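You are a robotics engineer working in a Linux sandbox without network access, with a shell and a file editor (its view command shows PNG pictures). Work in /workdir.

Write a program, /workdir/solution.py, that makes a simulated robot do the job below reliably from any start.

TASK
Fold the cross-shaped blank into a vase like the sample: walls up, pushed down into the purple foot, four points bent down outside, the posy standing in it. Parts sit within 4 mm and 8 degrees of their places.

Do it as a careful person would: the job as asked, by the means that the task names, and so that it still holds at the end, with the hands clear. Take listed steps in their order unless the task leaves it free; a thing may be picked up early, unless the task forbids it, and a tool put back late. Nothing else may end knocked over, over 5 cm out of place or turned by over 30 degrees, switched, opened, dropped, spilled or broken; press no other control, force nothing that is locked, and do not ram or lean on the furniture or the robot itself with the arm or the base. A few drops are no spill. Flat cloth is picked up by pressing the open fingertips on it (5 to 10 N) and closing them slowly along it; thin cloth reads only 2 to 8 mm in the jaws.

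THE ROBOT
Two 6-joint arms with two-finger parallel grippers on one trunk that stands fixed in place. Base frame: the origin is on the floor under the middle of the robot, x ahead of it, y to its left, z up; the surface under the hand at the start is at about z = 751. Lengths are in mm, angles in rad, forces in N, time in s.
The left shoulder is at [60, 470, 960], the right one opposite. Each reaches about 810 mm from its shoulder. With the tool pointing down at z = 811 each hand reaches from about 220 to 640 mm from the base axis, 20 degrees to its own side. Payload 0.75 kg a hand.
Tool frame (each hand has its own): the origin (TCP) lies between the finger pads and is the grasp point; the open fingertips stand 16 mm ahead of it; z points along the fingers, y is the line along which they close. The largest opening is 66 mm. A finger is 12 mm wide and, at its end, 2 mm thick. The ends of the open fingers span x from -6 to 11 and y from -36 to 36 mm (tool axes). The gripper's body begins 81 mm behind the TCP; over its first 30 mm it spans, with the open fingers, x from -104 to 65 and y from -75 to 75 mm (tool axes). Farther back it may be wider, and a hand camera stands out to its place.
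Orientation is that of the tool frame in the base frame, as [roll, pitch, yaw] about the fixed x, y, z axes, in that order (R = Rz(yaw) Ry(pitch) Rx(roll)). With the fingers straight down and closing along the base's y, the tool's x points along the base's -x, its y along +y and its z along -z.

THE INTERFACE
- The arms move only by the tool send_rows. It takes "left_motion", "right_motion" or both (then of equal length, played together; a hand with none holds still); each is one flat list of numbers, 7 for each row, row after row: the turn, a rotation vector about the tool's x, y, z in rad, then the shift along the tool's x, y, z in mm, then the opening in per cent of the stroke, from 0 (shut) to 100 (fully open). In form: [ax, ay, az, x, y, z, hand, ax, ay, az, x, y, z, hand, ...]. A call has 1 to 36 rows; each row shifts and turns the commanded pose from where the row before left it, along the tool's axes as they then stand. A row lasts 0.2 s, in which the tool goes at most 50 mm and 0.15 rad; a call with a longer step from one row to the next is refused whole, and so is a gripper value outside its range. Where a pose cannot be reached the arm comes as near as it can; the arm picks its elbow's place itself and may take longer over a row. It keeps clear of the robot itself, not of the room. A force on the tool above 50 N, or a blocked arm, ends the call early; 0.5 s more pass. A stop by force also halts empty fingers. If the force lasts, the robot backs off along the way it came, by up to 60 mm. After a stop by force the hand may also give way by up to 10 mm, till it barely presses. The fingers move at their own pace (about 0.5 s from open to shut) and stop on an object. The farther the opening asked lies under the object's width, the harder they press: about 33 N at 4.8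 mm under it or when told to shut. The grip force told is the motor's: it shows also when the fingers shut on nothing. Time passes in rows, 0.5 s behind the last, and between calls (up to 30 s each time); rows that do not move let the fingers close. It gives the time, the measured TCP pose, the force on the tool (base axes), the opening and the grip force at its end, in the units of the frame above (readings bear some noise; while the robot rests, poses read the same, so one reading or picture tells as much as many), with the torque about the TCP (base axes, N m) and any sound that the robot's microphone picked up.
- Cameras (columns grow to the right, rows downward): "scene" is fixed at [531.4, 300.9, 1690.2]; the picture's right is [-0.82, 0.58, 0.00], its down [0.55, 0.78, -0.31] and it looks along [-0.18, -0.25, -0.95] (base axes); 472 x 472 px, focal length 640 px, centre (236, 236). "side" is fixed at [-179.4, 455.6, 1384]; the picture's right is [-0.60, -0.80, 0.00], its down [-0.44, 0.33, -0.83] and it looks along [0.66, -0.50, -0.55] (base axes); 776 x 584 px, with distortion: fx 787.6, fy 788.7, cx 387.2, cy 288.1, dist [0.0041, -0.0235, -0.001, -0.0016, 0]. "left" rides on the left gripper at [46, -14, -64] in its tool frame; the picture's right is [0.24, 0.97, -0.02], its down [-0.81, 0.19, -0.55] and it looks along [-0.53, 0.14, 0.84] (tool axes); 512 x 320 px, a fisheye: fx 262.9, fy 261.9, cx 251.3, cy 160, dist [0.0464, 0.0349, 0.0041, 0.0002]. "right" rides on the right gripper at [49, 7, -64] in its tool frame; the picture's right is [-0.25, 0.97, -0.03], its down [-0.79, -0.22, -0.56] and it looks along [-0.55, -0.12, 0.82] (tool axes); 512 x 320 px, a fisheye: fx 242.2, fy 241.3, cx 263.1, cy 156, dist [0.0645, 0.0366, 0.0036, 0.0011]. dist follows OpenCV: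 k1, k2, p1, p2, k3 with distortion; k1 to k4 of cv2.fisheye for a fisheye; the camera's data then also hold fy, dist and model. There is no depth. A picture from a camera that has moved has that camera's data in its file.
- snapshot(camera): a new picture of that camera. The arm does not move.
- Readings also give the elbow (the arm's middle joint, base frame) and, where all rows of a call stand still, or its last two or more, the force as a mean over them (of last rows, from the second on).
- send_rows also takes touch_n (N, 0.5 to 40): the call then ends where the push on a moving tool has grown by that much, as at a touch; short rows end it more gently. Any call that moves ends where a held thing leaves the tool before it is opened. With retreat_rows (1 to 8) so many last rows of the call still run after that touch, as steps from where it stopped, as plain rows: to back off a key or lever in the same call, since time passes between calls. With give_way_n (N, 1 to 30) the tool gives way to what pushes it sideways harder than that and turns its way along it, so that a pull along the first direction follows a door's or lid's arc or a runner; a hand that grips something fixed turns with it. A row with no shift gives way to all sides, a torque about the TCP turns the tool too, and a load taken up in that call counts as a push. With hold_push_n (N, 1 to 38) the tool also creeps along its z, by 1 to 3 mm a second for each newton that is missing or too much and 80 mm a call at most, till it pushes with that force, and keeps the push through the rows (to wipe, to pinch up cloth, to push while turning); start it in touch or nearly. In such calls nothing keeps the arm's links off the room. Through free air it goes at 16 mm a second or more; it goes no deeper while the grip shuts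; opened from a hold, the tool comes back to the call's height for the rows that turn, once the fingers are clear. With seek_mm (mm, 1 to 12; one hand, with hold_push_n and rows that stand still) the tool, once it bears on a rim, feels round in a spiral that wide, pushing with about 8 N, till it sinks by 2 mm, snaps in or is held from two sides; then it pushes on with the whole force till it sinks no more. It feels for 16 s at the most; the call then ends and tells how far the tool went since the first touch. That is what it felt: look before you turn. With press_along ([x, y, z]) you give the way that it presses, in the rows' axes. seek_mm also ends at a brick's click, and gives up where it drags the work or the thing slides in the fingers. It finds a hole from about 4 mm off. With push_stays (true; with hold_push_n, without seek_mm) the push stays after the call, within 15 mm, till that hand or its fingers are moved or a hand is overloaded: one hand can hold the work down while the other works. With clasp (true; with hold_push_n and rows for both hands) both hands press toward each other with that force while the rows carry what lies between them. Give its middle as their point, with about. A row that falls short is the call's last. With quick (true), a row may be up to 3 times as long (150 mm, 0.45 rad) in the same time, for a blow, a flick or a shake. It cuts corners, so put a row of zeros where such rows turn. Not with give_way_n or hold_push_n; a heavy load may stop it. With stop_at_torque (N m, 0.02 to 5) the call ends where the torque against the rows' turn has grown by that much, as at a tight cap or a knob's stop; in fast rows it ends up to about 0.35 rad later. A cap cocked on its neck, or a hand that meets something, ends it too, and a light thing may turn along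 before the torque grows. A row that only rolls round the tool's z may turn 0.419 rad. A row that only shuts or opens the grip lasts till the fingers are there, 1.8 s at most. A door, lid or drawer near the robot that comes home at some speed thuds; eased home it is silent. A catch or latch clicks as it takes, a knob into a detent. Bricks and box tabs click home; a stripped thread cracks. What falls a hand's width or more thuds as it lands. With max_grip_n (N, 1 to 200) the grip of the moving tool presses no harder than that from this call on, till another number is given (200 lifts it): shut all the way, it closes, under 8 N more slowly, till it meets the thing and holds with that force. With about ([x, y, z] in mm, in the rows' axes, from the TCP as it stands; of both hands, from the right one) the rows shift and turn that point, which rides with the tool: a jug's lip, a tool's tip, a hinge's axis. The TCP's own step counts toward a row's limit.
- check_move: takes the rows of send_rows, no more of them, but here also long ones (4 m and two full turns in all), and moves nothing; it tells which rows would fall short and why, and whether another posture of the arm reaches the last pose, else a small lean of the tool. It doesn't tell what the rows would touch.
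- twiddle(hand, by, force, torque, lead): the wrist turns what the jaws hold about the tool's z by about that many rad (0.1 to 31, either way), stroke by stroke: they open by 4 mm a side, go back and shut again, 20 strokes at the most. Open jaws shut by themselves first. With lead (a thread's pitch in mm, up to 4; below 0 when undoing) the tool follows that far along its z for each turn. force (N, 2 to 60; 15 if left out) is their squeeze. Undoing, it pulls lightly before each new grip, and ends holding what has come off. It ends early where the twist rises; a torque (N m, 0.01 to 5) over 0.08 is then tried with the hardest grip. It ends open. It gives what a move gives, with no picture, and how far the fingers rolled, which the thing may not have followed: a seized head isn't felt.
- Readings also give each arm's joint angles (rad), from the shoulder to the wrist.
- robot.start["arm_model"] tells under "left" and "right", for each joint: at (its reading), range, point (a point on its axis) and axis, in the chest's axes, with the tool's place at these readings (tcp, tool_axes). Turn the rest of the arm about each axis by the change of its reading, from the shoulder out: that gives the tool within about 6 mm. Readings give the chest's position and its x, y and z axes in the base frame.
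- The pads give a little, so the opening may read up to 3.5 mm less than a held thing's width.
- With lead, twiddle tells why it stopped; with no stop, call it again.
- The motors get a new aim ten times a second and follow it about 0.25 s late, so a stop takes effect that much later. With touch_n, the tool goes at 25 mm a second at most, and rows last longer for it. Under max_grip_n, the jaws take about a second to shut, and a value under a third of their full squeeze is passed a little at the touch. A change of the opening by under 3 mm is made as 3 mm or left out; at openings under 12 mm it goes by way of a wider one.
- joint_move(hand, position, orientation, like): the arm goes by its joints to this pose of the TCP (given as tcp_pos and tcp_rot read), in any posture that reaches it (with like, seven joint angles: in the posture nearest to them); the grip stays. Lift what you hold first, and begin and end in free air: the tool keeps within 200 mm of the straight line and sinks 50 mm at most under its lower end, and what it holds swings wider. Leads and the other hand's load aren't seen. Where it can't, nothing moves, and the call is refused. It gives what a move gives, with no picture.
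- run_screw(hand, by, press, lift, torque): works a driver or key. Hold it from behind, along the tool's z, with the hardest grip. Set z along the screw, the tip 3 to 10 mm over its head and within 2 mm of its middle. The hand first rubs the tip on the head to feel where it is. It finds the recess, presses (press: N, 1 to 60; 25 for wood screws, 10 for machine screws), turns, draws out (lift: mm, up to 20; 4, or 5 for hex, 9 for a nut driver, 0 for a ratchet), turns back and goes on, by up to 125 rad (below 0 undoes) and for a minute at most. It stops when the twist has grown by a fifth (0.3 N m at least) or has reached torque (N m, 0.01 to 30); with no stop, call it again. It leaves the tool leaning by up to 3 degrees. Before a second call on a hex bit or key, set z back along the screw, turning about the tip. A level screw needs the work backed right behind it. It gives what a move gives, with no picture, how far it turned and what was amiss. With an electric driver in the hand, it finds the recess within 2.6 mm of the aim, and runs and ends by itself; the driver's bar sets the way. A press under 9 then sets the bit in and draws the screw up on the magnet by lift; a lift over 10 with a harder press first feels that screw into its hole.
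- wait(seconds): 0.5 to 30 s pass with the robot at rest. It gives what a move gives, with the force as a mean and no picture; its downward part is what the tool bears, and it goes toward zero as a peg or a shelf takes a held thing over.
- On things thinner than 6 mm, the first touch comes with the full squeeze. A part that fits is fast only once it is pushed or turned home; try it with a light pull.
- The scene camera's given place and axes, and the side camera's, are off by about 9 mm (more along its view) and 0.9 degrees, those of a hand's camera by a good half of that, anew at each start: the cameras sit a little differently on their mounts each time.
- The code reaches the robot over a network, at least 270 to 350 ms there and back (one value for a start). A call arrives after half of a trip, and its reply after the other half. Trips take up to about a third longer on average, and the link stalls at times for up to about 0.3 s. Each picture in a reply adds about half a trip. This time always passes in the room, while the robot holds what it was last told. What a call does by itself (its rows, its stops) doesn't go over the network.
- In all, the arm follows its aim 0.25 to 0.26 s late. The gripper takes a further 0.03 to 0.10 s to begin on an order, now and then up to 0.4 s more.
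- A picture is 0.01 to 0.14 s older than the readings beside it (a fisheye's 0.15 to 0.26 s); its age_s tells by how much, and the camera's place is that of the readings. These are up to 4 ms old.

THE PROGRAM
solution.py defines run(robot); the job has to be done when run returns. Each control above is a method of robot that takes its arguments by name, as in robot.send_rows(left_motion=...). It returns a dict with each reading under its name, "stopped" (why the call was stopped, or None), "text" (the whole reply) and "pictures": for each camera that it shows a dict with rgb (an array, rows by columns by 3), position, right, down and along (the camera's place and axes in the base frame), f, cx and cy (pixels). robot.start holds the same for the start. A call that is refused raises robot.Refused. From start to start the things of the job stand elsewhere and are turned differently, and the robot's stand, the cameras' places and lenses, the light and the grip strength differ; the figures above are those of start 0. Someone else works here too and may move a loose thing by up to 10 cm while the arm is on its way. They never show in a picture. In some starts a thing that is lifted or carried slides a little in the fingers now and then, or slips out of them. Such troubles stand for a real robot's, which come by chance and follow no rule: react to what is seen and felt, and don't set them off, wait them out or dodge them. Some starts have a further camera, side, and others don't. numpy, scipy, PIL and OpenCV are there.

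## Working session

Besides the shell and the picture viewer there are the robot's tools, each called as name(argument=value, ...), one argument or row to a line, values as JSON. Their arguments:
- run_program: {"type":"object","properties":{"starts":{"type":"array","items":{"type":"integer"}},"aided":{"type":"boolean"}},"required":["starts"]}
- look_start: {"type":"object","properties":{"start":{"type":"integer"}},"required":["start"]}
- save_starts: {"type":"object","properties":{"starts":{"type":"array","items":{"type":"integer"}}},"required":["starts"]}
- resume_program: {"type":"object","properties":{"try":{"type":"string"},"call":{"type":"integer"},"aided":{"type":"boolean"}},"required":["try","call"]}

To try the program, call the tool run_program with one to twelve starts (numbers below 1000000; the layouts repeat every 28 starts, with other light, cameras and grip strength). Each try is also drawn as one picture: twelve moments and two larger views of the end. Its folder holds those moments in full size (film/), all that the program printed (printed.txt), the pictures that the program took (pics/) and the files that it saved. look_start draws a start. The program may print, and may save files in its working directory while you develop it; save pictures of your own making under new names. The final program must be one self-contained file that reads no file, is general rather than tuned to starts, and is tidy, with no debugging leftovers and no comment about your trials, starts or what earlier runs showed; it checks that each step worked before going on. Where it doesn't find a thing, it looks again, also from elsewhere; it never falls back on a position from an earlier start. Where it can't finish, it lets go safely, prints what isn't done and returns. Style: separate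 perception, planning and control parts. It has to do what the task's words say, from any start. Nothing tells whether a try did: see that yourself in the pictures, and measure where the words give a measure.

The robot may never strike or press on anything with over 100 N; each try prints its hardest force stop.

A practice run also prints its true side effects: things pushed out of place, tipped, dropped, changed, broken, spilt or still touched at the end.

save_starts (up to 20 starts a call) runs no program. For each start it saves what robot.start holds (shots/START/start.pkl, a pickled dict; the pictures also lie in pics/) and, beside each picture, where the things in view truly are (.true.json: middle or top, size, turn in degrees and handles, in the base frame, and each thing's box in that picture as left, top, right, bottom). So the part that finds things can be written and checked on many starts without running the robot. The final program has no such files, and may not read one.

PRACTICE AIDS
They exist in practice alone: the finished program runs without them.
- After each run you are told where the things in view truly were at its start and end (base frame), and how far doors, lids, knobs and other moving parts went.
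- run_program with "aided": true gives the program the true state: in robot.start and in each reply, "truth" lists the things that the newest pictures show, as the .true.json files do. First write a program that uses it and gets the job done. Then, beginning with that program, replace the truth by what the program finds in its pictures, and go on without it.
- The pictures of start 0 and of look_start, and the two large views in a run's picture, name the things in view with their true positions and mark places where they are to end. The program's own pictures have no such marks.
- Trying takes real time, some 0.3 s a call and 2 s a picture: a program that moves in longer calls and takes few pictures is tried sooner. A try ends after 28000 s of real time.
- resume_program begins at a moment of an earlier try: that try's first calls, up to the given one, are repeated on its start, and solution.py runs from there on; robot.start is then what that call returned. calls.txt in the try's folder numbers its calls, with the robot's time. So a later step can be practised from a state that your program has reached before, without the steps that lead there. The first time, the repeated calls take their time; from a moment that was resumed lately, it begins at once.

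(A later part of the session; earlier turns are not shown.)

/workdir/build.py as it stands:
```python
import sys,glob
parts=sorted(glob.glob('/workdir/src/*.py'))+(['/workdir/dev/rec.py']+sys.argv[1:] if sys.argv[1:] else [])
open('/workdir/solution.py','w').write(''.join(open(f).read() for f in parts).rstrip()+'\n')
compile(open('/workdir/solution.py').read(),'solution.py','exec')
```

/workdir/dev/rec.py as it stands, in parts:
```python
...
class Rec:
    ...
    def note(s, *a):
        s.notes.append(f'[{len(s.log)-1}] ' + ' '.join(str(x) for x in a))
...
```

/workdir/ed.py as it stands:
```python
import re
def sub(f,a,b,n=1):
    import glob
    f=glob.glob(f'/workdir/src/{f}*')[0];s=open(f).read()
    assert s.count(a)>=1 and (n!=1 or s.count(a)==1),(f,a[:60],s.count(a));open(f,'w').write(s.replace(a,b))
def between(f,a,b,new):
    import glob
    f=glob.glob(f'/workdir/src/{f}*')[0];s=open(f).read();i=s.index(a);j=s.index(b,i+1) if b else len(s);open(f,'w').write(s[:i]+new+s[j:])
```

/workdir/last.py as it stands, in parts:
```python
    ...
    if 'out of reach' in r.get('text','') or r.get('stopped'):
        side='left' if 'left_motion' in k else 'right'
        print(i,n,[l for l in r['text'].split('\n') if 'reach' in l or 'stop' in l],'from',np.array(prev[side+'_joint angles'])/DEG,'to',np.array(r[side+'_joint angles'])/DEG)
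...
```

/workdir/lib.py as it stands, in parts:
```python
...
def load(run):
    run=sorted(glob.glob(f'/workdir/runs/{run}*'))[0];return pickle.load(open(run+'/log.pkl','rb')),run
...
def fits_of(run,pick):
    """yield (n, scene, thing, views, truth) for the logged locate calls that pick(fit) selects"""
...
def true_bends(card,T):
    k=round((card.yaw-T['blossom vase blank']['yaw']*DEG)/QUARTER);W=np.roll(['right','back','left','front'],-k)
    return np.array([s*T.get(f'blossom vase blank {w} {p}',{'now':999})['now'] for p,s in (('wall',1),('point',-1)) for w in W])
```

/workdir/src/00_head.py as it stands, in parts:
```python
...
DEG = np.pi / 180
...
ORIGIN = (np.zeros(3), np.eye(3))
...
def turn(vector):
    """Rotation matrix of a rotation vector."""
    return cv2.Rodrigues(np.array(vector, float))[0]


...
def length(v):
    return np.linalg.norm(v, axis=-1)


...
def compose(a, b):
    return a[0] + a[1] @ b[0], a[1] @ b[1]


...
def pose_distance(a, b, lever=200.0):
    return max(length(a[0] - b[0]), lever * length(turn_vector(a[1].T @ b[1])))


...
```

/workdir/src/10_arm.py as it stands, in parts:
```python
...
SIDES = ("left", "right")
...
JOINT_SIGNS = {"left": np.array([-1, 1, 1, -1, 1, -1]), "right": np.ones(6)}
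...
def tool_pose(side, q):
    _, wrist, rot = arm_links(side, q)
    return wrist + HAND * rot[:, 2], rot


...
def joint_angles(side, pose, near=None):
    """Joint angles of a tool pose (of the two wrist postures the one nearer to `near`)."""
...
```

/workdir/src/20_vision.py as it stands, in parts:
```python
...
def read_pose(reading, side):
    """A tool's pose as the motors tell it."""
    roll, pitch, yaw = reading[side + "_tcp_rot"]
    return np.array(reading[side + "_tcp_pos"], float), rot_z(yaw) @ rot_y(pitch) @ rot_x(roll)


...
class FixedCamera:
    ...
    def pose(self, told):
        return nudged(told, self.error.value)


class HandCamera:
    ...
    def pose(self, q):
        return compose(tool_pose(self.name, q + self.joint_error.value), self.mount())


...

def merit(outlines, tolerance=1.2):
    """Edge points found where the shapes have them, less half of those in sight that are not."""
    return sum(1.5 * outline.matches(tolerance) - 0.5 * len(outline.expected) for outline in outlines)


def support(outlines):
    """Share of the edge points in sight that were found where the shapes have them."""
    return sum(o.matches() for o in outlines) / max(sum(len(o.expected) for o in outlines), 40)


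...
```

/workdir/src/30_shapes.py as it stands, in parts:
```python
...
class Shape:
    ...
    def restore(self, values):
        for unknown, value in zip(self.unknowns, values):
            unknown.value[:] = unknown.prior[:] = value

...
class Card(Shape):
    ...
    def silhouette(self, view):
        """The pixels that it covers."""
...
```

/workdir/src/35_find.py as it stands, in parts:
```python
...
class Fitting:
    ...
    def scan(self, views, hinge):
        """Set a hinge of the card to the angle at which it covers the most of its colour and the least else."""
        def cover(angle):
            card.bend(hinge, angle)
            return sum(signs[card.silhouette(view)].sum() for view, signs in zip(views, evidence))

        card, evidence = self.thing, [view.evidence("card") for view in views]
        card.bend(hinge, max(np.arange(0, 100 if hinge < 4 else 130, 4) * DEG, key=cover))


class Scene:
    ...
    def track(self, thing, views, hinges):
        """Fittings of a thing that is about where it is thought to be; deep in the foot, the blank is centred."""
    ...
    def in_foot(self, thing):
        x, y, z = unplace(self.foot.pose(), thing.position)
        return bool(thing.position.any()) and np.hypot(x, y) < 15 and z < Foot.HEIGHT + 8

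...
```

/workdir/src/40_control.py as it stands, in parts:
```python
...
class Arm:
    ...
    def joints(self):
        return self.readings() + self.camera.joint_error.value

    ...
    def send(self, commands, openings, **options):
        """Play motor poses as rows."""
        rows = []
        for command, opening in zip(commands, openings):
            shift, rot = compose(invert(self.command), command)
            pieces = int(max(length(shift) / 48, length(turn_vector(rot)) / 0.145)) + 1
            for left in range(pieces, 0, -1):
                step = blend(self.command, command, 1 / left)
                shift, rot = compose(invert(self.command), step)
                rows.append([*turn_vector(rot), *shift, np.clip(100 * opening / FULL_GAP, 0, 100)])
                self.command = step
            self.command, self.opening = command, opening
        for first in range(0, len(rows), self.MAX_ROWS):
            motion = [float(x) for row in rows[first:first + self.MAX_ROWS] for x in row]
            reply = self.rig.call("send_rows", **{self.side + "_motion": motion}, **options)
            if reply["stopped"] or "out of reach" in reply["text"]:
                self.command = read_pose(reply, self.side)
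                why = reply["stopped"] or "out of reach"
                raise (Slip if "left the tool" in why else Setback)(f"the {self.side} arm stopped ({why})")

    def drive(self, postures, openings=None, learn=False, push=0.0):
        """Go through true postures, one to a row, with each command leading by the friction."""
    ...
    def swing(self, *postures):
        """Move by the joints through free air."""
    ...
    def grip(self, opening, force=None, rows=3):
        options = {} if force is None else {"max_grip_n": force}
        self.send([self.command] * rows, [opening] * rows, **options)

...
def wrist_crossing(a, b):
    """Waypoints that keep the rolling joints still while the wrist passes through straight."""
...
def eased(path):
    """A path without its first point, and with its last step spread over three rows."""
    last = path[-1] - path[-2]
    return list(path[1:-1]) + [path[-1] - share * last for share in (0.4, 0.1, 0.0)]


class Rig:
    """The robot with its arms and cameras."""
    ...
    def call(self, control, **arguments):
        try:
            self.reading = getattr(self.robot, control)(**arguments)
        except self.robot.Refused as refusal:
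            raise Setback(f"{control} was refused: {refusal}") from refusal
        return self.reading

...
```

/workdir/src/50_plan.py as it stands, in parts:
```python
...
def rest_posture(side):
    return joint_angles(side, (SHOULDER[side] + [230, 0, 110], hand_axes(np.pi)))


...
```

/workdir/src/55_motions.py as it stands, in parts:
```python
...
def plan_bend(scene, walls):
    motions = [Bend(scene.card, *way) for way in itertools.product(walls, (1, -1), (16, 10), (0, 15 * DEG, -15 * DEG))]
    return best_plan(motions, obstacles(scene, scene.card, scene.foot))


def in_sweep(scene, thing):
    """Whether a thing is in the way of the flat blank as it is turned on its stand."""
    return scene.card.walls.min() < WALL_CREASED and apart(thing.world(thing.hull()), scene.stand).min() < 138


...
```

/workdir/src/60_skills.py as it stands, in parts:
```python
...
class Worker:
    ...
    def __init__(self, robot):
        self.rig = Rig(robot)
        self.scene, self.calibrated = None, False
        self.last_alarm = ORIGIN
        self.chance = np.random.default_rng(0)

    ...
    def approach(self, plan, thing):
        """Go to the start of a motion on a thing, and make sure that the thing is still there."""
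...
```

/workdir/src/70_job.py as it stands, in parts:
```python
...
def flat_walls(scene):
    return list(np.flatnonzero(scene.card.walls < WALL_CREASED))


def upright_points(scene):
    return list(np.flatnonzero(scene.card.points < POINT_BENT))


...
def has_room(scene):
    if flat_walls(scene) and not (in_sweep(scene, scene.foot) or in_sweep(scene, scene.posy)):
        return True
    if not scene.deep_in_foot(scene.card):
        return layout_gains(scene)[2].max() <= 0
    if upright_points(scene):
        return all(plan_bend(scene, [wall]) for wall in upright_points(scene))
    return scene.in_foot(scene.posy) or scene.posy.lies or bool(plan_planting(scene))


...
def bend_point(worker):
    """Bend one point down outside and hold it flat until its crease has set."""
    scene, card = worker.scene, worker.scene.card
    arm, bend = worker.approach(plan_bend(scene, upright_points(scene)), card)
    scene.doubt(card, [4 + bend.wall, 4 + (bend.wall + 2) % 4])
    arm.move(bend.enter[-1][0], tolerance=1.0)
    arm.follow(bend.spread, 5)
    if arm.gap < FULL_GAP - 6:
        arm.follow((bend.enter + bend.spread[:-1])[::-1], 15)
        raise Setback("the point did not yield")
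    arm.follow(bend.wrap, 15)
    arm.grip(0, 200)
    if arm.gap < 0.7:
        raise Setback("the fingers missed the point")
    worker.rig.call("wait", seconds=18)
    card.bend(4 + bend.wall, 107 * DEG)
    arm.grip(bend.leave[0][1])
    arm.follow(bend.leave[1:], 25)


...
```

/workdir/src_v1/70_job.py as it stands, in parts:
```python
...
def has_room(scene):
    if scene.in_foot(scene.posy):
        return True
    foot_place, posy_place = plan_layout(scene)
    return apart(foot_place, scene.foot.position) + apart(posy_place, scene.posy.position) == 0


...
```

```bash
cd /workdir && cat dev/rec.py dev/full.py nq.sh; ls; ls tries 2>/dev/null | tail -5
```

```text
# ---------------- development harness
import pickle, time, traceback
_job_run = globals().get("run")
np.set_printoptions(precision=1, suppress=True, linewidth=200)
class Rec:
    def __init__(s, robot):
        s.r = robot; s.start = robot.start; s.Refused = robot.Refused; s.log = [('start', {}, dict(robot.start))]
        s.truth = {}; s.take(robot.start); s.notes = []
    def take(s, rep):
        t = rep.get('truth') or []
        for x in (t['things'] if isinstance(t, dict) else t): s.truth[x['name']] = x
    def __getattr__(s, n):
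        def f(**kw):
            rep = getattr(s.r, n)(**kw); s.log.append((n, kw, dict(rep))); s.take(rep); return rep
        return f
    def note(s, *a):
        s.notes.append(f'[{len(s.log)-1}] ' + ' '.join(str(x) for x in a))
    def save(s):
        pickle.dump(s.log, open('log.pkl', 'wb')); open('notes.txt', 'w').write('\n'.join(s.notes) + '\n')
    def state(s, tag='', cam='side'):
        if cam: s.snapshot(camera=cam)
        T = s.truth; o = tag
        for n in ('blossom vase blank', 'purple vase foot', 'paper posy'):
            t = T[n]; o += f" | {n[-5:]} {[int(x) for x in t['centre']]} y{t['yaw']:.0f} t{t['tilt']}"
        for k in ('wall', 'point'):
            o += f' | {k} ' + ' '.join(f"{T[f'blossom vase blank {w} {k}']['now']:.1f}" for w in ('front', 'right', 'back', 'left'))
        s.note(o)
def run(robot):
    global REC
    REC = Rec(robot)
    try: experiment(REC)
    except Exception: REC.note(traceback.format_exc()); print(traceback.format_exc()[-600:])
    finally: REC.save()
job_run = _job_run
NAMES = {'blank': 'blossom vase blank', 'foot': 'purple vase foot', 'posy': 'paper posy', 'sample': 'sample vase', 'board': 'folding board'}
def against_truth(thing, T):
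    t = T.get(NAMES[thing.NAME]); o = f'{thing.NAME} {thing.position.round(1).tolist()} y{thing.yaw / DEG:.0f} t{thing.lean / DEG:.1f}'
    if thing.NAME == 'blank': o += f' b{(thing.bends.value / DEG).round().astype(int).tolist()}'
    if t:
        c = thing.world({'posy': [0, -4.6, 86], 'blank': [0, 0, 0], 'board': [0, 0, 11]}.get(thing.NAME, [0, 0, t['size'][2] / 2]))
        o += f" ERR {(c - t['centre']).round(1).tolist()} y{wrap(thing.yaw - t['yaw'] * DEG, thing.PERIOD if thing.NAME != 'board' else QUARTER) / DEG:.0f} T{t['tilt']}"
        if thing.NAME == 'blank':
            k = round((thing.yaw - t['yaw'] * DEG) / QUARTER); W = np.roll(['right', 'back', 'left', 'front'], -k)
            o += ' B' + str([round(s * T.get(f'blossom vase blank {w} {p}', {'now': 999})['now']) for p, s in (('wall', 1), ('point', -1)) for w in W])
    return o
def spy(cls, name, after, before=None):
    old = getattr(cls, name); static = isinstance(cls.__dict__[name], staticmethod)
    def new(*a, **k):
        if before: before(*a, **k)
        r = old(*a, **k); after(r, *a, **k); return r
    setattr(cls, name, staticmethod(new) if static else new)
def experiment(R):
    import builtins
    R.fits = []; R.last = []
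    spy(Fitting, '__init__', lambda r, f, *a, **k: R.last.append(f))
    def state(s): return {t.NAME: [u.value.copy() for u in t.unknowns] for t in (s.board, s.card, s.foot, s.posy, s.sample)} | {'stand': s.stand}
    spy(View, '__init__', lambda r, v, *a, **k: setattr(v, 'call', len(R.log) - 1))
    spy(Scene, 'locate', lambda r, s, th, views, *a, **k: R.note(f'#{len(R.fits) - 1}', 'loc' if r else 'LOST', f'{max(R.last, key=lambda f: f.score).support:.2f}', against_truth(th, R.truth)),
        lambda s, th, views, *a, **k: R.last.clear() or R.fits.append((state(s), th.NAME, [v.call for v in views], a, k)))
    spy(Scene, 'unmoved', lambda r, th, views: r or R.note('MOVED', against_truth(th, R.truth)))
    spy(Calibration, 'add_view', lambda r, c, v: v in c.views or R.note('calview rejected', v.camera.name))
    def cal(r, w):
        R.note('CAL', {s: (np.round(a.camera.joint_error.value, 5).tolist(), np.round(a.camera.error.value, 5).tolist()) for s, a in w.rig.arms.items()} | {c.name: np.round(c.error.value, 5).tolist() for c in w.rig.cameras})
        for t in (w.scene.board, w.scene.card, w.scene.foot, w.scene.posy): R.note('cal', against_truth(t, R.truth))
    spy(Worker, 'survey', cal)
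    spy(Worker, 'approach', lambda r, *a, **k: R.note('AT', r[0].side, type(r[1]).__name__, (r[0].joints() / DEG).round().astype(int).tolist()))
    spy(Arm, 'grip', lambda r, a, o, *x, **k: o or R.note('shut', a.gap, a.rig.reading[a.side + '_grip_force']))
    spy(Arm, 'sink', lambda r, a, p, *x, **k: R.note('sunk', (a.pose()[0] - p[0]).round(1).tolist()))
    spy(Fold, 'refit', lambda r, f, *a: R.note('refit', place(f.hold, FINGERTIP)[:2].round().tolist(), round((bearing(-f.hold[1][:, 2]) - f.skew) / DEG)))
    rides = card_rides_along
    globals()['card_rides_along'] = lambda a, b: (lambda r: (R.note('rides', r), r)[1])(rides(a, b))
    old = Setback.__init__
    Setback.__init__ = lambda s, m: (old(s, m), R.note('SETBACK', m))[0]
    t0 = time.process_time()
    try: job_run(R)
    finally:
        pickle.dump(R.fits, open('fits.pkl', 'wb')); R.note('cpu', round(time.process_time() - t0))
        if R.truth: R.snapshot(camera='scene'); R.state('END', 'side' if 'side' in R.start['pictures'] else None)
# compact notes: RUN from to
grep -v "CAL\|refit" runs/$1/notes.txt | awk -v a=$2 -v b=$3 '{n=substr($1,2,length($1)-2)+0} n>=a&&n<=b' | uniq -f1 | sed -E 's/, /,/g; s/\.[0-9]([],])/\1/g; s/ b\[[^]]*\]//; s/ loc / /' | cut -c1-130
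b1.py
b2.py
build.py
caltest.py
cb.py
cs.py
dev
ed.py
fb.py
final_a.py
fitb.py
fs.py
geo.py
jumps.py
k1.py
k2.py
last.py
lib.py
m1.py
m2.py
mkres.py
nn.sh
notes.sh
nq.sh
par.sh
pics
pk.py
ps.py
runs
s2.py
s3.py
s4.py
s5.py
s6.py
s7.py
shots
sim.py
solution.py
src
src_old
src_v1
src_v2
src_v3
src_v3b
src_v4
st.py
st2.py
start0
t.py
t10.py
t11.py
t12.py
t13.py
t14.py
t15.py
t16.py
t17.py
t18.py
t2.py
t3.py
t4.py
t5.py
t6.py
t7.py
t8.py
t9.py
tools.py
tr.py
v
v1.py
w1.py
```

```bash
cd /workdir && cat t17.py lib.py; ls runs | tail -30; df -h . | tail -1
```

```text
from lib import *
E=[];Z=[];SU=[]
for run in sorted(sum((glob.glob('runs/'+a+'*') for a in sys.argv[1:]),[])):
    for n,S,th,V,T in fits_of(run[5:],lambda f:f[1]=='blank' and len(f[2])<=4 and f[0]['blank'][1][:4].min()>75*DEG and not f[4]):
        if S.in_foot(S.posy): continue
        th.bend(range(4,8),200*DEG*0+65*DEG);S.doubt(th,range(4,8));V=V[:3]
        f=S.track(th,V,range(4,8))[0];th.restore(f.values)
        e=(th.bends.value/DEG-true_bends(th,T))[4:];E+=list(e);Z.append(th.position[2]-T['blossom vase blank']['centre'][2]);SU.append(f.support)
        if np.abs(e).max()>12 and true_bends(th,T)[4+np.abs(e).argmax()]>90 or np.abs(e).max()>25: print(run[5:],n,(th.points/DEG).round(),true_bends(th,T)[4:].round(),flush=True)
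E=np.abs(E);print(len(E),'>12:',(E>12).sum(),'>25:',(E>25).sum(),'med',np.median(E).round(1),'z',np.mean(Z).round(2),np.std(Z).round(2),'support',np.min(SU).round(2),np.median(SU).round(2))
import glob,pickle,sys,time,json
for f in sorted(glob.glob('/workdir/src/*.py')): exec(compile(open(f).read(),f,'exec'))
from PIL import Image
np.set_printoptions(precision=2,suppress=True,linewidth=200)
def draw(view,outlines=(),k=2,pts=None,box=None,gamma=1):
    im=cv2.resize((255*(view.rgb/255)**gamma).astype(np.uint8),None,fx=k,fy=k,interpolation=cv2.INTER_CUBIC)
    cs,_=cv2.findContours(cv2.resize((view.clear<.5).astype(np.uint8),None,fx=k,fy=k),cv2.RETR_LIST,cv2.CHAIN_APPROX_NONE);cv2.drawContours(im,cs,-1,(0,90,200),1)
    def dot(u,c): cv2.circle(im,(int((u[0]+.5)*k),int((u[1]+.5)*k)),1,c,-1)
    for o in outlines:
        if o.view is not view: continue
        for u in o.shape.pixels(view,o.expected): dot(u,(255,0,0))
        for u,m in zip(o.pixels,o.misfit()): dot(u,(0,255,0) if abs(m)<1.2 else (255,200,0))
    if pts is not None:
        for u in np.clip(view.project(pts),-999,2000): dot(u,(0,255,255))
    if box: im=im[int(box[1]*k):int(box[3]*k),int(box[0]*k):int(box[2]*k)]
    return im
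def tile(ims,out,cols=3):
    h=max(i.shape[0] for i in ims);w=max(i.shape[1] for i in ims)
    S=np.zeros((h*((len(ims)+cols-1)//cols),w*min(cols,len(ims)),3),np.uint8)
    for k,i in enumerate(ims): S[k//cols*h:k//cols*h+i.shape[0],k%cols*w:k%cols*w+i.shape[1]]=i
    Image.fromarray(S).save(out)
import re
def load(run):
    run=sorted(glob.glob(f'/workdir/runs/{run}*'))[0];return pickle.load(open(run+'/log.pkl','rb')),run
def views_of(run,which=None,cal=None):
    """calibrated hand views of a run: {call: view}, each with .truth"""
    d,path=load(run);txt=open((load(cal)[1] if cal else path)+'/notes.txt').read();C=eval(re.findall(r'CAL (.*)',txt)[-1])
    cams={};st=(load(cal)[0] if cal else d)[0][2];T={};V={};last=d[0][2]
    for s in SIDES:
        cams[s]=HandCamera(s,compose(invert(read_pose(st,s)),told_pose(st['pictures'][s])))
        cams[s].joint_error.value[:],cams[s].error.value[:]=C[s]
    for s in ('scene','side'):
        cams[s]=FixedCamera(s)
        if s in C: cams[s].error.value[:]=C[s]
    for i,(n,k,r) in enumerate(d):
        T={**T,**{t['name']:t for t in (r.get('truth') or [])}}
        if 'left_joint angles' in r: last=r
        if n=='snapshot' and (which is None or i in which):
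            s=k['camera'];p=r['pictures'][s]
            if s in SIDES:
                v=View(cams[s],p,np.delete(last[s+'_joint angles'],2)*JOINT_SIGNS[s],last[s+'_finger_gap']);FINGERS.mask(v)
            else: v=View(cams[s],p)
            v.truth=T;v.raw=p['rgb'];V[i]=v
    return V
def around(v,im,c,half,k):
    u=(v.project(np.array(c,float))*k).astype(int);h=int(half*k)
    u=np.clip(u,0,im.shape[1::-1]);return np.ascontiguousarray(np.pad(im,((h,h),(h,h),(0,0)))[u[1]:u[1]+2*h,u[0]:u[0]+2*h])
def why(motions,H,top=6,name=lambda m:''):
    import collections;R=[]
    for m in motions:
        for side in SIDES:
            poses,gaps=zip(*in_between(m.steps(),35))
            for first in both_postures(side,poses[0]):
                path=[first]
                for p in poses: path.append(joint_angles(side,p,path[-1]))
                Q=np.array(path[1:]);room=np.minimum(Q-JOINT_MIN,JOINT_MAX-Q);room[:,4]=np.minimum(room[:,4],Q[:,4]*np.sign(first[4])-.2)
                i,j=np.unravel_index(room.argmin(),room.shape);R.append([room.min(),side,m,Q,gaps,f'j{j+1}={Q[i,j]/DEG:.0f}@{i}/{len(Q)}'])
    R.sort(key=lambda r:-r[0]);print(sum(r[0]>0 for r in R),'reachable')
    for r in R[:top]:
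        c=Space(r[1],H).clearances(list(r[3]),r[4]);print(f'{r[0]:.2f}',r[1],r[5],f'obs{c.argmin()}={c.min():.0f}',name(r[2]))
def scene_at(run,call):
    d,p=load(run);F=[f for f in pickle.load(open(p+'/fits.pkl','rb')) if max(f[2])>call][0][0]
    S=Scene(Board(),Card());S.stand=F['stand']
    for t in (S.board,S.card,S.foot,S.posy,S.sample): t.restore(F[t.NAME])
    return S
def fits_of(run,pick):
    """yield (n, scene, thing, views, truth) for the logged locate calls that pick(fit) selects"""
    d,p=load(run);F=[(n,f) for n,f in enumerate(pickle.load(open(p+'/fits.pkl','rb'))) if pick(f)]
    C=eval(re.findall(r'CAL (.*)',open(p+'/notes.txt').read())[-1]);R=[{k:v for k,v in x[2].items() if k!='pictures'} for x in d];del d
    V=views_of(run,{c for _,f in F for c in f[2]})
    for n,f in F:
        S=Scene(Board(),Card());S.stand=f[0]['stand']
        for t in (S.board,S.card,S.foot,S.posy,S.sample): t.restore(f[0][t.NAME])
        for c in f[2]:
            if V[c].gap is None:
                r=[x for x in R[:c] if 'left_joint angles' in x][-1]
                for s in SIDES:
                    q=np.delete(r[s+'_joint angles'],2)*JOINT_SIGNS[s]+C[s][0]
                    V[c].hide(place(tool_pose(s,q),hand_points(r[s+'_finger_gap'])),13);V[c].hide(link_points(s,q),27)
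        yield n,S,{t.NAME:t for t in (S.card,S.foot,S.posy,S.sample)}[f[1]],[V[c] for c in f[2]],V[max(f[2])].truth
def true_bends(card,T):
    k=round((card.yaw-T['blossom vase blank']['yaw']*DEG)/QUARTER);W=np.roll(['right','back','left','front'],-k)
    return np.array([s*T.get(f'blossom vase blank {w} {p}',{'now':999})['now'] for p,s in (('wall',1),('point',-1)) for w in W])
036_start9038
037_start62
038_start112018
038_start126019
038_start14001
038_start140021
038_start154024
038_start168027
038_start28002
038_start42008
038_start56009
038_start70011
038_start84015
038_start98016
039_start11016
039_start126019
039_start154024
039_start42008
042_start126019
042_start154024
042_start195
042_start280001
042_start280002
042_start280006
042_start280009
042_start280020
042_start280021
042_start280023
042_start280025
042_start280027
/dev/vda        252G   16G   66G  19% /
```

```bash
cd /workdir && grep -n "merit" src/*.py; cat > /tmp/e.py <<'EOF'
from ed import *
between('20','def merit(','def support(','')
sub('35','''        """Set a hinge of the card to the angle at which it covers the most of its colour and the least else."""
        def cover(angle):
            card.bend(hinge, angle)
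            return sum(signs[card.silhouette(view)].sum() for view, signs in zip(views, evidence))

        card, evidence = self.thing, [view.evidence("card") for view in views]
        card.bend(hinge, max(np.arange(0, 100 if hinge < 4 else 130, 4) * DEG, key=cover))
''','''        """Set a hinge of the card to the angle at which it covers the most of its colour and the least else."""
        def cover(angle):
            card.bend(hinge, angle)
            return sum(signs[card.silhouette(view)].sum() for view, signs in zip(views, evidence))

        card, evidence = self.thing, [view.evidence("card") for view in views]
        angles, expected = np.arange(0, 100 if hinge < 4 else 130, 4) * DEG, card.bends.value[hinge]
        card.bend(hinge, max(angles, key=lambda angle: cover(angle) - PREF * abs(angle - expected)))
''')
sub('70','''    if flat_walls(scene) and not (in_sweep(scene, scene.foot) or in_sweep(scene, scene.posy)):
        return True
''','''    if scene.in_foot(scene.posy):
        return True
    if flat_walls(scene) and not (in_sweep(scene, scene.foot) or in_sweep(scene, scene.posy)):
        return True
''')
sub('70','return scene.in_foot(scene.posy) or scene.posy.lies or bool','return scene.posy.lies or bool')
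sub('70','''    """Bend one point down outside and hold it flat until its crease has set."""
    scene, card = worker.scene, worker.scene.card
    arm, bend = worker.approach(plan_bend(scene, upright_points(scene)), card)
''','''    """Bend one of the least tried points down outside and hold it flat until its crease has set."""
    scene, card, tries = worker.scene, worker.scene.card, worker.tries_at_point
    walls = [wall for wall in upright_points(scene) if tries[wall] == tries[upright_points(scene)].min()]
    arm, bend = worker.approach(plan_bend(scene, walls), card)
    tries[bend.wall] += 1
''')
sub('60','''        self.last_alarm = ORIGIN
''','''        self.last_alarm, self.tries_at_point = ORIGIN, np.zeros(4, int)
''')
EOF
PYTHONPATH=. python /tmp/e.py
cat > t19.py <<'EOF'
import lib
from lib import *
R={}
for run in sorted(sum((glob.glob('runs/'+a+'*') for a in sys.argv[1:]),[])):
    for n,S,th,V,T in fits_of(run[5:],lambda f:f[1]=='blank' and len(f[2])<=4 and f[0]['blank'][1][:4].min()>75*DEG and not f[4]):
        if S.in_foot(S.posy): continue
        tb=true_bends(th,T)[4:];v0=[u.value.copy() for u in th.unknowns]
        for pref,mode in ((0,'right'),(40,'right'),(40,'wrong'),(100,'right'),(100,'wrong')):
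            lib.PREF=pref;th.restore(v0)
            th.bend(range(4,8),np.where((tb>60)^(mode=='wrong'),107,0)*DEG)
            f=S.track(th,V[:3],range(4,8))[0];th.restore(f.values)
            R.setdefault((pref,mode),[]).extend(zip(th.points/DEG,tb))
for k,r in R.items():
    r=np.array(r);E=np.abs(r[:,0]-r[:,1]);print(k,len(E),'>12:',(E>12).sum(),'>25:',(E>25).sum(),'bent read as not',((r[:,1]>100)&(r[:,0]<95)).sum(),'not read as bent',((r[:,1]<90)&(r[:,0]>95)).sum())
EOF
time python t19.py 042
```

```text
src/20_vision.py:223:def merit(outlines, tolerance=1.2):
(0, 'right') 268 >12: 9 >25: 5 bent read as not 1 not read as bent 0
(40, 'right') 268 >12: 8 >25: 3 bent read as not 0 not read as bent 0
(40, 'wrong') 268 >12: 25 >25: 17 bent read as not 12 not read as bent 0
(100, 'right') 268 >12: 8 >25: 3 bent read as not 0 not read as bent 0
(100, 'wrong') 268 >12: 31 >25: 24 bent read as not 16 not read as bent 1
real	1m46.090s
user	1m43.591s
sys	0m1.640s
```

```bash
cd /workdir && python - <<'EOF'
from ed import *
sub('35','PREF * abs','35 * abs')
sub('35','"""Set a hinge of the card to the angle at which it covers the most of its colour and the least else."""','"""Set a hinge to the angle at which the card best covers its colour; in doubt, near the expected one."""')
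EOF
awk 'length>120' src/*.py; grep -n "SETBACK" runs/042_start280009/notes.txt; python -m pyflakes solution.py 2>/dev/null | head
```

```text
39:[180] SETBACK the left arm stopped (out of reach)
40:[184] SETBACK the left arm stopped (out of reach)
```

```bash
cd /workdir && bash nq.sh 042_start280009 150 215; python - <<'EOF'
from lib import *
d,p=load('042_start280009')
for i in range(176,188):
    n,k,r=d[i]
    if n=='send_rows':
        print(i,len(k.get('left_motion',[]))//7,r['stopped'],r['text'][:330].replace('\n',' | '), (np.delete(r['left_joint angles'],2)*JOINT_SIGNS['left']).round(2))
EOF
```

```text
[156] AT right Carry [39,49,59,21,63,-23]
[160] shut 8.0 20.0
[164] #15 0.97 foot [313,24,771] y-106 t1.2 ERR [0,0,1] y2 T1
[178] #16 0.99 foot [312,26,750] y-109 t0.0 ERR [1,0,0] y1 T0
[180] SETBACK the left arm stopped (out of reach)
[196] AT left Carry [-21,9,116,144,-52,5]
[200] shut 0.0 28.8
[204] #17 0.92 blank [312,26,793] y-109 t6.9 ERR [0,0,-1] y-0 T8 B[57,58,53,58,0,0,0,0]
179 0 None time: 475.2 | left_tcp_pos: [287.3, 466.5, 1068.4] | left_tcp_rot: [-3.086, -0.002, -3.092] | left_ft_force: [5.0, -0.7, 4.2] | left_moment: [0.09, -0.09, -0.14] | left_finger_gap: 65.8 | left_grip_force: 0.0 | left_joint angles: [-0.033, -0.435, 0.0, 1.97, 0.056, 1.609, 0.016] | left_elbow: [-13.1, 468.0, 1257.0] | right_tcp_pos: [281.5, -464.6, [ 0.03 -0.44  1.97 -0.06  1.61 -0.02]
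180 36 None time: 482.4 | left_tcp_pos: [554.1, 361.4, 1072.6] | left_tcp_rot: [1.96, -0.028, 1.348] | left_ft_force: [-0.7, 0.7, 0.5] | left_moment: [0.06, -0.02, 0.05] | left_finger_gap: 43.8 | left_grip_force: 0.0 | left_joint angles: [0.22, -0.052, 0.0, 2.014, -1.662, 0.007, 0.063] | left_elbow: [103.1, 460.8, 1263.2] | left hand out of reach, approached [-0.22 -0.05  2.01  1.66  0.01 -0.06]
183 30 None time: 490.6 | left_tcp_pos: [284.6, 466.4, 1068.4] | left_tcp_rot: [-3.096, -0.005, -3.109] | left_ft_force: [0.3, -1.1, -3.4] | left_moment: [0.07, -0.09, 0.12] | left_finger_gap: 43.8 | left_grip_force: 0.1 | left_joint angles: [-0.024, -0.44, 0.0, 1.974, 0.045, 1.614, 0.01] | left_elbow: [-14.1, 468.1, 1257.0] | right_tcp_pos: [281.4, -464.7,  [ 0.02 -0.44  1.97 -0.04  1.61 -0.01]
184 36 None time: 498.0 | left_tcp_pos: [549.9, 355.0, 1073.6] | left_tcp_rot: [1.96, -0.035, 1.33] | left_ft_force: [0.6, 0.3, 0.7] | left_moment: [0.03, 0.02, 0.1] | left_finger_gap: 43.8 | left_grip_force: 0.1 | left_joint angles: [0.232, -0.063, 0.0, 2.023, -1.51, 0.005, -0.098] | left_elbow: [99.8, 460.9, 1263.0] | left hand out of reach, approached as  [-0.23 -0.06  2.02  1.51  0.    0.1 ]
187 28 None time: 505.8 | left_tcp_pos: [284.3, 467.2, 1069.1] | left_tcp_rot: [-3.101, -0.002, -3.1] | left_ft_force: [0.3, -1.1, -2.8] | left_moment: [0.07, -0.1, -0.1] | left_finger_gap: 43.8 | left_grip_force: 0.0 | left_joint angles: [-0.023, -0.445, 0.0, 1.976, 0.04, 1.613, 0.021] | left_elbow: [-15.1, 468.2, 1255.9] | right_tcp_pos: [281.4, -464.7, 10 [ 0.02 -0.44  1.98 -0.04  1.61 -0.02]
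```

```bash
cd /workdir && python - <<'EOF'
from lib import *
d,p=load('042_start280009')
for i in (180,184):
    n,k,r=d[i]
    t=r['text'];j=t.index('out of reach');print(t[j-12:j+260])
EOF
grep -c "out of reach" runs/0[34]*/notes.txt | grep -v ":0"; cat runs/0{31,36,38,39,42}*/printed.txt | sort | uniq -c | sort -rn | head -30
```

```text
]
left hand out of reach, approached as far as the arm can: row 30 (row 30: the arm can't take that pose from this posture; short by 29.0 mm and 0.122 rad)
right_tcp_pos: [281.4, -464.7, 1067.3]
right_tcp_rot: [3.087, 0.01, 3.117]
right_ft_force: [6.1, 2.1, 3.3]
right_mom
]
left hand out of reach, approached as far as the arm can: row 30 (row 30: the arm can't take that pose from this posture; short by 29.0 mm and 0.122 rad)
right_tcp_pos: [281.4, -464.7, 1067.3]
right_tcp_rot: [3.087, 0.01, 3.117]
right_ft_force: [5.5, 1.3, 3.5]
right_mom
runs/034_start195/notes.txt:1
runs/035_start65/notes.txt:1
runs/042_start280009/notes.txt:2
     43 The vase is finished.
     14 Setback: the blank was not found.
      9 Setback: no room could be made.
      6 Setback: the fingers missed the posy.
      5 Setback: neither arm has a free way to the posy.
      4 Setback: the posy was not found.
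      4 Setback: the left arm stopped (out of reach).
      4 Setback: something was moved.
      3 Not done: blank set in the foot; blank pushed down; four points bent down; posy standing in the vase.
      2 Setback: the sample was not found.
      2 Setback: the right hand is held up.
      1 Setback: the right arm stopped (stopped in row 12 (right hand): the force on the tool passed its limit at 50 N (the readings are from after the stop); the commanded pose is now the measured one).
      1 Setback: the point did not yield.
      1 Setback: the foot was not found.
      1 Setback: the blank is not seen in the hand.
      1 Not done: posy standing in the vase.
      1 Not done: four points bent down.
```

```bash
cd /workdir && cat > t20.py <<'EOF'
from lib import *
run=sys.argv[1];side=sys.argv[2];calls=eval(sys.argv[3]);lo,hi=eval(sys.argv[4])
d,p=load(run);cmd=read_pose(d[0][2],side);q=None
for i,(n,k,r) in enumerate(d):
    if n=='send_rows' and side+'_motion' in k:
        rows=np.reshape(k[side+'_motion'],(-1,7))
        for j,row in enumerate(rows):
            cmd=compose(cmd,(row[3:6],turn(row[:3])))
            if i in calls:
                q=joint_angles(side,cmd,q)
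                if lo<=j+1<=hi: print(i,j+1,(q/DEG).round(1))
        if r['stopped'] or 'out of reach' in r['text']: cmd=read_pose(r,side)
    if side+'_joint angles' in r:
        q=np.delete(r[side+'_joint angles'],2)*JOINT_SIGNS[side]
        if i in calls: print('  ->',(q/DEG).round(1),'OOR'*('out of reach' in r['text']))
EOF
python t20.py 042_start280009 left "(180,)" "(22,36)"; python t20.py 042_start280009 left "range(188,194)" "(26,34)"; grep "out of reach" runs/034_start195/notes.txt runs/035_start65/notes.txt
```

```text
180 22 [ -8.5  -9.3 115.   72.   27.1   1.7]
180 23 [ -8.9  -8.5 115.   75.6  24.    1.8]
180 24 [ -9.4  -7.8 115.1  79.1  20.9   1.9]
180 25 [ -9.9  -7.  115.1  82.7  17.8   2. ]
180 26 [-10.4  -6.4 115.3  86.2  14.7   2.2]
180 27 [-10.8  -5.6 115.2  89.8  11.7   2.3]
180 28 [-11.7  -4.2 115.3  89.8   5.9   2.3]
180 29 [-12.6  -2.9 115.5  89.8   0.2   2.3]
180 30 [-13.5  -1.5 115.6  89.8  -5.5   2.3]
180 31 [-14.4  -0.2 115.7  89.8 -11.3   2.3]
180 32 [-14.7   0.4 115.9  93.6 -14.2   2.3]
180 33 [-15.2   1.2 115.8  97.2 -17.    2.5]
180 34 [-15.6   1.8 116.  101.  -19.9   2.6]
180 35 [-16.1   2.6 116.  104.6 -22.7   2.8]
180 36 [-16.5   3.2 116.1 108.4 -25.7   2.8]
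  -> [-12.6  -3.  115.4  95.2   0.4  -3.6] OOR
188 26 [-10.7  -6.6 115.4  86.6  14.8   2.2]
188 27 [-11.1  -5.8 115.3  90.2  11.7   2.2]
188 28 [-11.9  -4.4 115.4  90.2   5.9   2.2]
188 29 [-12.8  -3.  115.6  90.2   0.2   2.2]
188 30 [-13.7  -1.7 115.7  90.2  -5.5   2.2]
188 31 [-14.5  -0.3 115.8  90.2 -11.3   2.2]
188 32 [-14.9   0.3 116.   94.  -14.2   2.3]
188 33 [-15.4   1.1 115.9  97.6 -17.    2.5]
188 34 [-15.7   1.7 116.1 101.3 -19.9   2.6]
  -> [-16.6   3.1 116.2 109.  -25.5   2.6] 
  -> [-20.3   9.1 116.9 141.6 -51.1   4.1] 
  -> [-19.9   9.1 116.9 141.7 -51.4   4.3] 
  -> [-20.5   8.8 116.7 141.9 -51.2   3.7] 
  -> [-20.2   9.1 116.5 141.3 -51.4   4.1] 
  -> [-20.1   9.1 116.1 141.  -51.3   4.4] 
runs/034_start195/notes.txt:[418] SETBACK the left arm stopped (out of reach)
runs/035_start65/notes.txt:[166] SETBACK the left arm stopped (out of reach)
```

```bash
cd /workdir && cat > t21.py <<'EOF'
from lib import *
for run in sorted(sum((glob.glob('runs/'+a+'*') for a in sys.argv[1:]),[])):
  try: d,p=load(run[5:])
  except Exception: continue
  for side in SIDES:
    cmd=read_pose(d[0][2],side);q=None
    for i,(n,k,r) in enumerate(d):
        if n=='send_rows' and side+'_motion' in k:
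            rows=np.reshape(k[side+'_motion'],(-1,7));Q=[q]
            for j,row in enumerate(rows):
                cmd=compose(cmd,(row[3:6],turn(row[:3])));Q.append(joint_angles(side,cmd,Q[-1]))
            Q=np.array(Q);oor='out of reach' in r['text']
            if Q[:,4].min()*Q[:,4].max()<0 or oor:
                j=np.abs(Q[:,4]).argmin();print(run[5:],side,i,'q4',round(Q[j,3]/DEG),'q5',(Q[max(j-1,0):j+2,4]/DEG).round(1),'OOR'*oor)
            if r['stopped'] or oor: cmd=read_pose(r,side)
        if side+'_joint angles' in r: q=np.delete(r[side+'_joint angles'],2)*JOINT_SIGNS[side]
  del d
EOF
python t21.py 034 035 042 > /tmp/o.txt; wc -l /tmp/o.txt; cat /tmp/o.txt | cut -c1-80 | head -70
```

```text
32 /tmp/o.txt
034_start195 left 392 q4 70 q5 [ 4.3 -0.3 -4.9] 
034_start195 left 418 q4 80 q5 [-7.4 -1.7  4. ] OOR
034_start195 left 420 q4 91 q5 [-0.9 -0.1  0.5] 
034_start58 left 44 q4 34 q5 [ 6.9  0.  -5.7] 
034_start58 left 63 q4 107 q5 [-5.9 -0.1  5.6] 
034_start58 left 367 q4 62 q5 [ 5.3 -0.4 -6.2] 
034_start58 left 404 q4 109 q5 [-5.1  0.6  6.4] 
035_start57 left 210 q4 94 q5 [ 6.   0.2 -5.5] 
035_start57 left 226 q4 89 q5 [-5.4  0.3  6. ] 
035_start62 left 164 q4 87 q5 [ 6.3  0.5 -5.2] 
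035_start62 left 186 q4 59 q5 [-4.2  1.5  7.2] 
035_start65 left 166 q4 87 q5 [ 5.6 -0.1 -5.9] OOR
035_start65 left 170 q4 87 q5 [ 5.6 -0.1 -5.9] 
035_start65 left 194 q4 79 q5 [-5.4  0.3  6. ] 
035_start77 left 222 q4 -98 q5 [ 3.3 -2.4 -8.2] 
035_start77 left 244 q4 -96 q5 [-7.4 -1.7  4. ] 
035_start86 left 44 q4 -29 q5 [ 5.8  0.  -5.7] 
035_start86 left 63 q4 115 q5 [-5.5  0.2  5.9] 
042_start280001 left 198 q4 77 q5 [ 5.7 -0.1 -5.8] 
042_start280001 left 219 q4 83 q5 [-4.7  1.   6.7] 
042_start280001 right 133 q4 112 q5 [ 8.3  2.6 -3.1] 
042_start280001 right 158 q4 38 q5 [-2.9  2.8  8.6] 
042_start280002 left 43 q4 53 q5 [ 5.7 -0.  -5.7] 
042_start280002 left 59 q4 118 q5 [-5.2  0.6  6.3] 
042_start280009 left 180 q4 90 q5 [ 5.9  0.2 -5.5] OOR
042_start280009 left 184 q4 90 q5 [ 5.9  0.2 -5.5] OOR
042_start280009 left 188 q4 90 q5 [ 5.9  0.2 -5.5] 
042_start280009 left 212 q4 81 q5 [-5.5  0.2  6. ] 
042_start280020 left 166 q4 88 q5 [ 3.2 -2.5 -8.2] 
042_start280020 left 189 q4 99 q5 [-7.9 -2.2  3.5] 
042_start280021 left 236 q4 -94 q5 [ 3.8 -1.9 -7.7] 
042_start280021 left 259 q4 -97 q5 [-7.2 -1.4  4.3] 
```

```bash
cd /workdir && ls dev; cat > dev/x20.py <<'EOF'
def experiment(R):
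    rig = Rig(R); arm = rig.arms['left']
    arm.swing(rest_posture('left')); rig.arms['right'].swing(rest_posture('right'))
    rng = np.random.default_rng(1)
    def rpy(m): return [float(np.arctan2(m[2,1], m[2,2])), float(-np.arcsin(m[2,0])), float(np.arctan2(m[1,0], m[0,0]))]
    def jm(q):
        p = tool_pose('left', q)
        r = rig.call('joint_move', hand='left', position=p[0].tolist(), orientation=rpy(p[1]), like=np.insert(q * JOINT_SIGNS['left'], 2, 0).tolist())
        arm.command = p
        return r
    res = {}
    for trial in range(14):
        mid = (np.array([-12.6, -2.9, 115.5, 89.8, 0, 2.3]) + rng.normal(0, 1, 6) * [3, 3, 3, 5, 0.5, 10]) * DEG
        a, b = mid + np.array([1.8, -2.7, 0, 0, 11.5, 0]) * DEG, mid - np.array([1.8, -2.7, 0, 0, 11.5, 0]) * DEG
        for mode in (4, 3, 8, 'jm'):
            for s, g in ((a, b), (b, a)):
                try:
                    if np.abs(arm.joints() - s).max() > 0.05: jm(s)
                    t = rig.reading['time']
                    if mode == 'jm':
                        r = jm(g); before = arm.pose(); arm.grip(66)
                        R.note('jm', ((arm.joints() - g) / DEG).round(1), round(r['time'] - t, 1), r['stopped'], round(pose_distance(before, arm.pose()), 1))
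                    else:
                        arm.drive(list(np.linspace(s, g, mode + 1)[1:]))
                    ok = np.abs(arm.joints() - g).max() < 0.1
                except Setback as e:
                    ok = False; R.note(mode, e)
                res.setdefault(mode, []).append(int(ok))
    for k, v in res.items(): print(k, sum(v), len(v))
EOF
python build.py dev/x20.py
```

```text
E_006_start14.npy
E_006_start22.npy
E_006_start26.npy
aid.py
base.py
cal_006_start14.pkl
cal_006_start22.pkl
cal_006_start26.pkl
e1.py
e2.py
e3.py
e4.py
e5.py
e6.py
e7.py
e8.py
e9.py
full.py
kin.py
rec.py
res.py
x1.py
x2.py
x3.py
x4.py
x5.py
x6.py
```

run_program(
  starts=[280009],
  aided=true,
)

```text
start 280009: the program ran to its end; ended at 316 s after 163 calls; force stops 0; side effects: none; picture: runs/043_start280009/film.png
truly, at the start (base frame, mm): purple vase foot middle [489.0, -49.0, 767.0], turned -124.0 degrees; blossom vase blank middle [376.0, 147.0, 780.0], turned 100.0 degrees; paper posy middle [328.0, -119.0, 836.0], turned -29.0 degrees; blossom vase blank back point middle [267.0, 128.0, 780.0], turned to -0.0 degrees (shut -122.0, open 0.0); blossom vase blank back wall middle [314.0, 136.0, 780.0], turned to -0.1 degrees (shut 90.0, open 0.0); blossom vase blank left wall middle [387.0, 84.0, 780.0], turned to -0.2 degrees (shut 90.0, open 0.0); blossom vase blank right wall middle [366.0, 209.0, 780.0], turned to -0.2 degrees (shut 90.0, open 0.0); blossom vase blank left point middle [395.0, 37.0, 780.0], turned to -0.0 degrees (shut -122.0, open 0.0); sample vase middle [433.0, -250.0, 847.0], turned -89.0 degrees; blossom vase blank right point middle [358.0, 256.0, 780.0], turned to -0.0 degrees (shut -122.0, open 0.0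); blossom vase blank front wall middle [438.0, 157.0, 780.0], turned to -0.1 degrees (shut 90.0, open 0.0); folding board middle [377.0, -6.0, 761.0], turned -89.0 degrees; blossom vase blank front point middle [486.0, 165.0, 780.0], turned to -0.0 degrees (shut -122.0, open 0.0); crumpled green paper ball middle [555.0, 186.0, 755.0], turned -93.0 degrees; cotton swab middle [613.0, 103.0, 783.0], turned -75.0 degrees; cotton swab middle [614.0, 108.0, 779.0], turned -100.0 degrees
truly, at the end (base frame, mm): purple vase foot middle [489.0, -49.0, 767.0], turned -124.0 degrees; blossom vase blank middle [376.0, 147.0, 780.0], turned 100.0 degrees; paper posy middle [328.0, -119.0, 836.0], turned -29.0 degrees; red origami paper middle [576.0, 377.0, 742.0], its own corners [[494.0, 444.0, 742.0], [509.0, 295.0, 745.0], [659.0, 310.0, 742.0], [643.0, 459.0, 745.0]], 100% lying open; blossom vase blank right point middle [358.0, 256.0, 780.0], turned to -0.0 degrees (shut -122.0, open 0.0); blossom vase blank front point middle [486.0, 165.0, 780.0], turned to -0.0 degrees (shut -122.0, open 0.0); green origami paper middle [575.0, 582.0, 742.0], its own corners [[505.0, 661.0, 745.0], [496.0, 512.0, 742.0], [646.0, 503.0, 746.0], [654.0, 653.0, 742.0]], 100% lying open; sample vase middle [433.0, -250.0, 847.0], turned -89.0 degrees; crumpled green paper ball middle [555.0, 186.0, 755.0], turned -93.0 degrees; blossom vase blank right wall middle [366.0, 209.0, 780.0], turned to -0.2 degrees (shut 90.0, open 0.0); blossom vase blank front wall middle [438.0, 157.0, 780.0], turned to -0.1 degrees (shut 90.0, open 0.0); yellow origami paper middle [761.0, 393.0, 742.0], its own corners [[692.0, 473.0, 746.0], [681.0, 324.0, 742.0], [830.0, 313.0, 746.0], [841.0, 462.0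, 742.0]], 100% lying open; wooden plaque middle [527.0, -533.0, 744.0], turned -56.0 degrees; cotton swab middle [620.0, 114.0, 779.0], turned 169.0 degrees; cotton swab middle [619.0, 112.0, 779.0], turned -73.0 degrees; cotton swab middle [614.0, 108.0, 779.0], turned -100.0 degrees
truly, parts that move: blossom vase blank back point turns from -122 (shut) to 0 (open) degrees: -0 at the start, -0 to -0 on the way, -0 at the end; blossom vase blank back wall turns from 90 (shut) to 0 (open) degrees: -0.1 at the start, -0.1 to -0.1 on the way, -0.1 at the end; blossom vase blank left wall turns from 90 (shut) to 0 (open) degrees: -0.2 at the start, -0.2 to -0.2 on the way, -0.2 at the end; blossom vase blank right wall turns from 90 (shut) to 0 (open) degrees: -0.2 at the start, -0.2 to -0.2 on the way, -0.2 at the end; blossom vase blank left point turns from -122 (shut) to 0 (open) degrees: -0 at the start, -0 to -0 on the way, -0 at the end; blossom vase blank right point turns from -122 (shut) to 0 (open) degrees: -0 at the start, -0 to -0 on the way, -0 at the end; blossom vase blank front wall turns from 90 (shut) to 0 (open) degrees: -0.1 at the start, -0.1 to -0.1 on the way, -0.1 at the end; blossom vase blank front point turns from -122 (shut) to 0 (open) degrees: -0 at the start, -0 to -0 on the way, -0 at the end
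4 26 28
3 28 28
8 28 28
jm 28 28
```

```bash
cd /workdir && grep -v "jm" runs/043*/notes.txt | head; python - <<'EOF'
from lib import *
d,p=load('034_start195')
t=d[418][2]['text'];j=t.index('out of reach');print(t[j-12:j+160])
EOF
python t20.py 034_start195 left "(418,)" "(1,36)" | awk 'NR%1==0' | sed -n 8,24p
```

```text
[4] 4 the left arm stopped (out of reach)
[6] 4 the left arm stopped (out of reach)
]
left hand out of reach, approached as far as the arm can: row 10 (row 10: the arm can't take that pose from this posture; short by 11.0 mm and 0.07 rad)
right_tcp_pos: [2
418 8 [-49.8  42.4  65.7  79.5  -7.4  44.6]
418 9 [-50.5  42.6  63.9  79.5  -1.7  44.6]
418 10 [-51.3  42.9  62.2  79.5   4.   44.6]
418 11 [-52.1  43.1  60.5  79.5   9.8  44.6]
418 12 [-52.9  43.4  58.8  72.1  15.4  49.5]
418 13 [-53.7  43.6  57.1  64.7  21.   54.4]
418 14 [-54.5  43.8  55.4  57.3  26.7  59.3]
418 15 [-55.3  44.1  53.7  49.9  32.3  64.2]
418 16 [-56.   44.3  52.   42.5  38.   69.1]
418 17 [-56.8  44.6  50.3  35.   43.6  74. ]
418 18 [-57.6  44.8  48.6  27.6  49.3  78.8]
418 19 [-58.4  45.   46.9  20.2  54.9  83.7]
418 20 [-59.2  45.3  45.2  12.8  60.6  88.6]
418 21 [-59.6  45.4  44.1   8.4  64.   91.5]
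418 22 [-59.9  45.5  43.6   6.1  65.7  93. ]
418 23 [-60.   45.5  43.5   5.4  66.2  93.5]
  -> [-50.3  42.8  63.3  91.5  -1.2  32.3] OOR
```

```bash
cd /workdir && python - <<'EOF'
from ed import *
between('40','    def swing(self','    def grip(','''    def swing(self, *postures):
        """Move by the joints through free air; with an odd number of rows, none ends on a straight wrist."""
        path = [self.joints()]
        for goal in postures:
            for q in [*wrist_crossing(path[-1], goal, self.camera.joint_error.value[4]), goal]:
                shift = length(tool_pose(self.side, q)[0] - tool_pose(self.side, path[-1])[0])
                rows = int(max(shift / 35, np.abs(q - path[-1]).max() / 0.13) + 1) | 1
                path += list(np.linspace(path[-1], q, rows + 1)[1:])
        self.drive(eased(path))

''')
between('40','def wrist_crossing','def eased','''def wrist_crossing(a, b, straight):
    """Waypoints that keep the rolling joints still while the wrist passes the angle at which it is straight."""
    if (a[4] - straight) * (b[4] - straight) >= 0:
        return []
    middle, band = (a[4] - straight) / (a[4] - b[4]), 0.19 / abs(a[4] - b[4])
    ends = [a + np.clip(middle + side * band, 0, 1) * (b - a) for side in (-1, 1)]
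    for q in ends:
        q[3::2] = (a + middle * (b - a))[3::2]
    return ends


''')
EOF
awk 'length>120' src/*.py; python build.py dev/full.py
```

```text
(no output)
```

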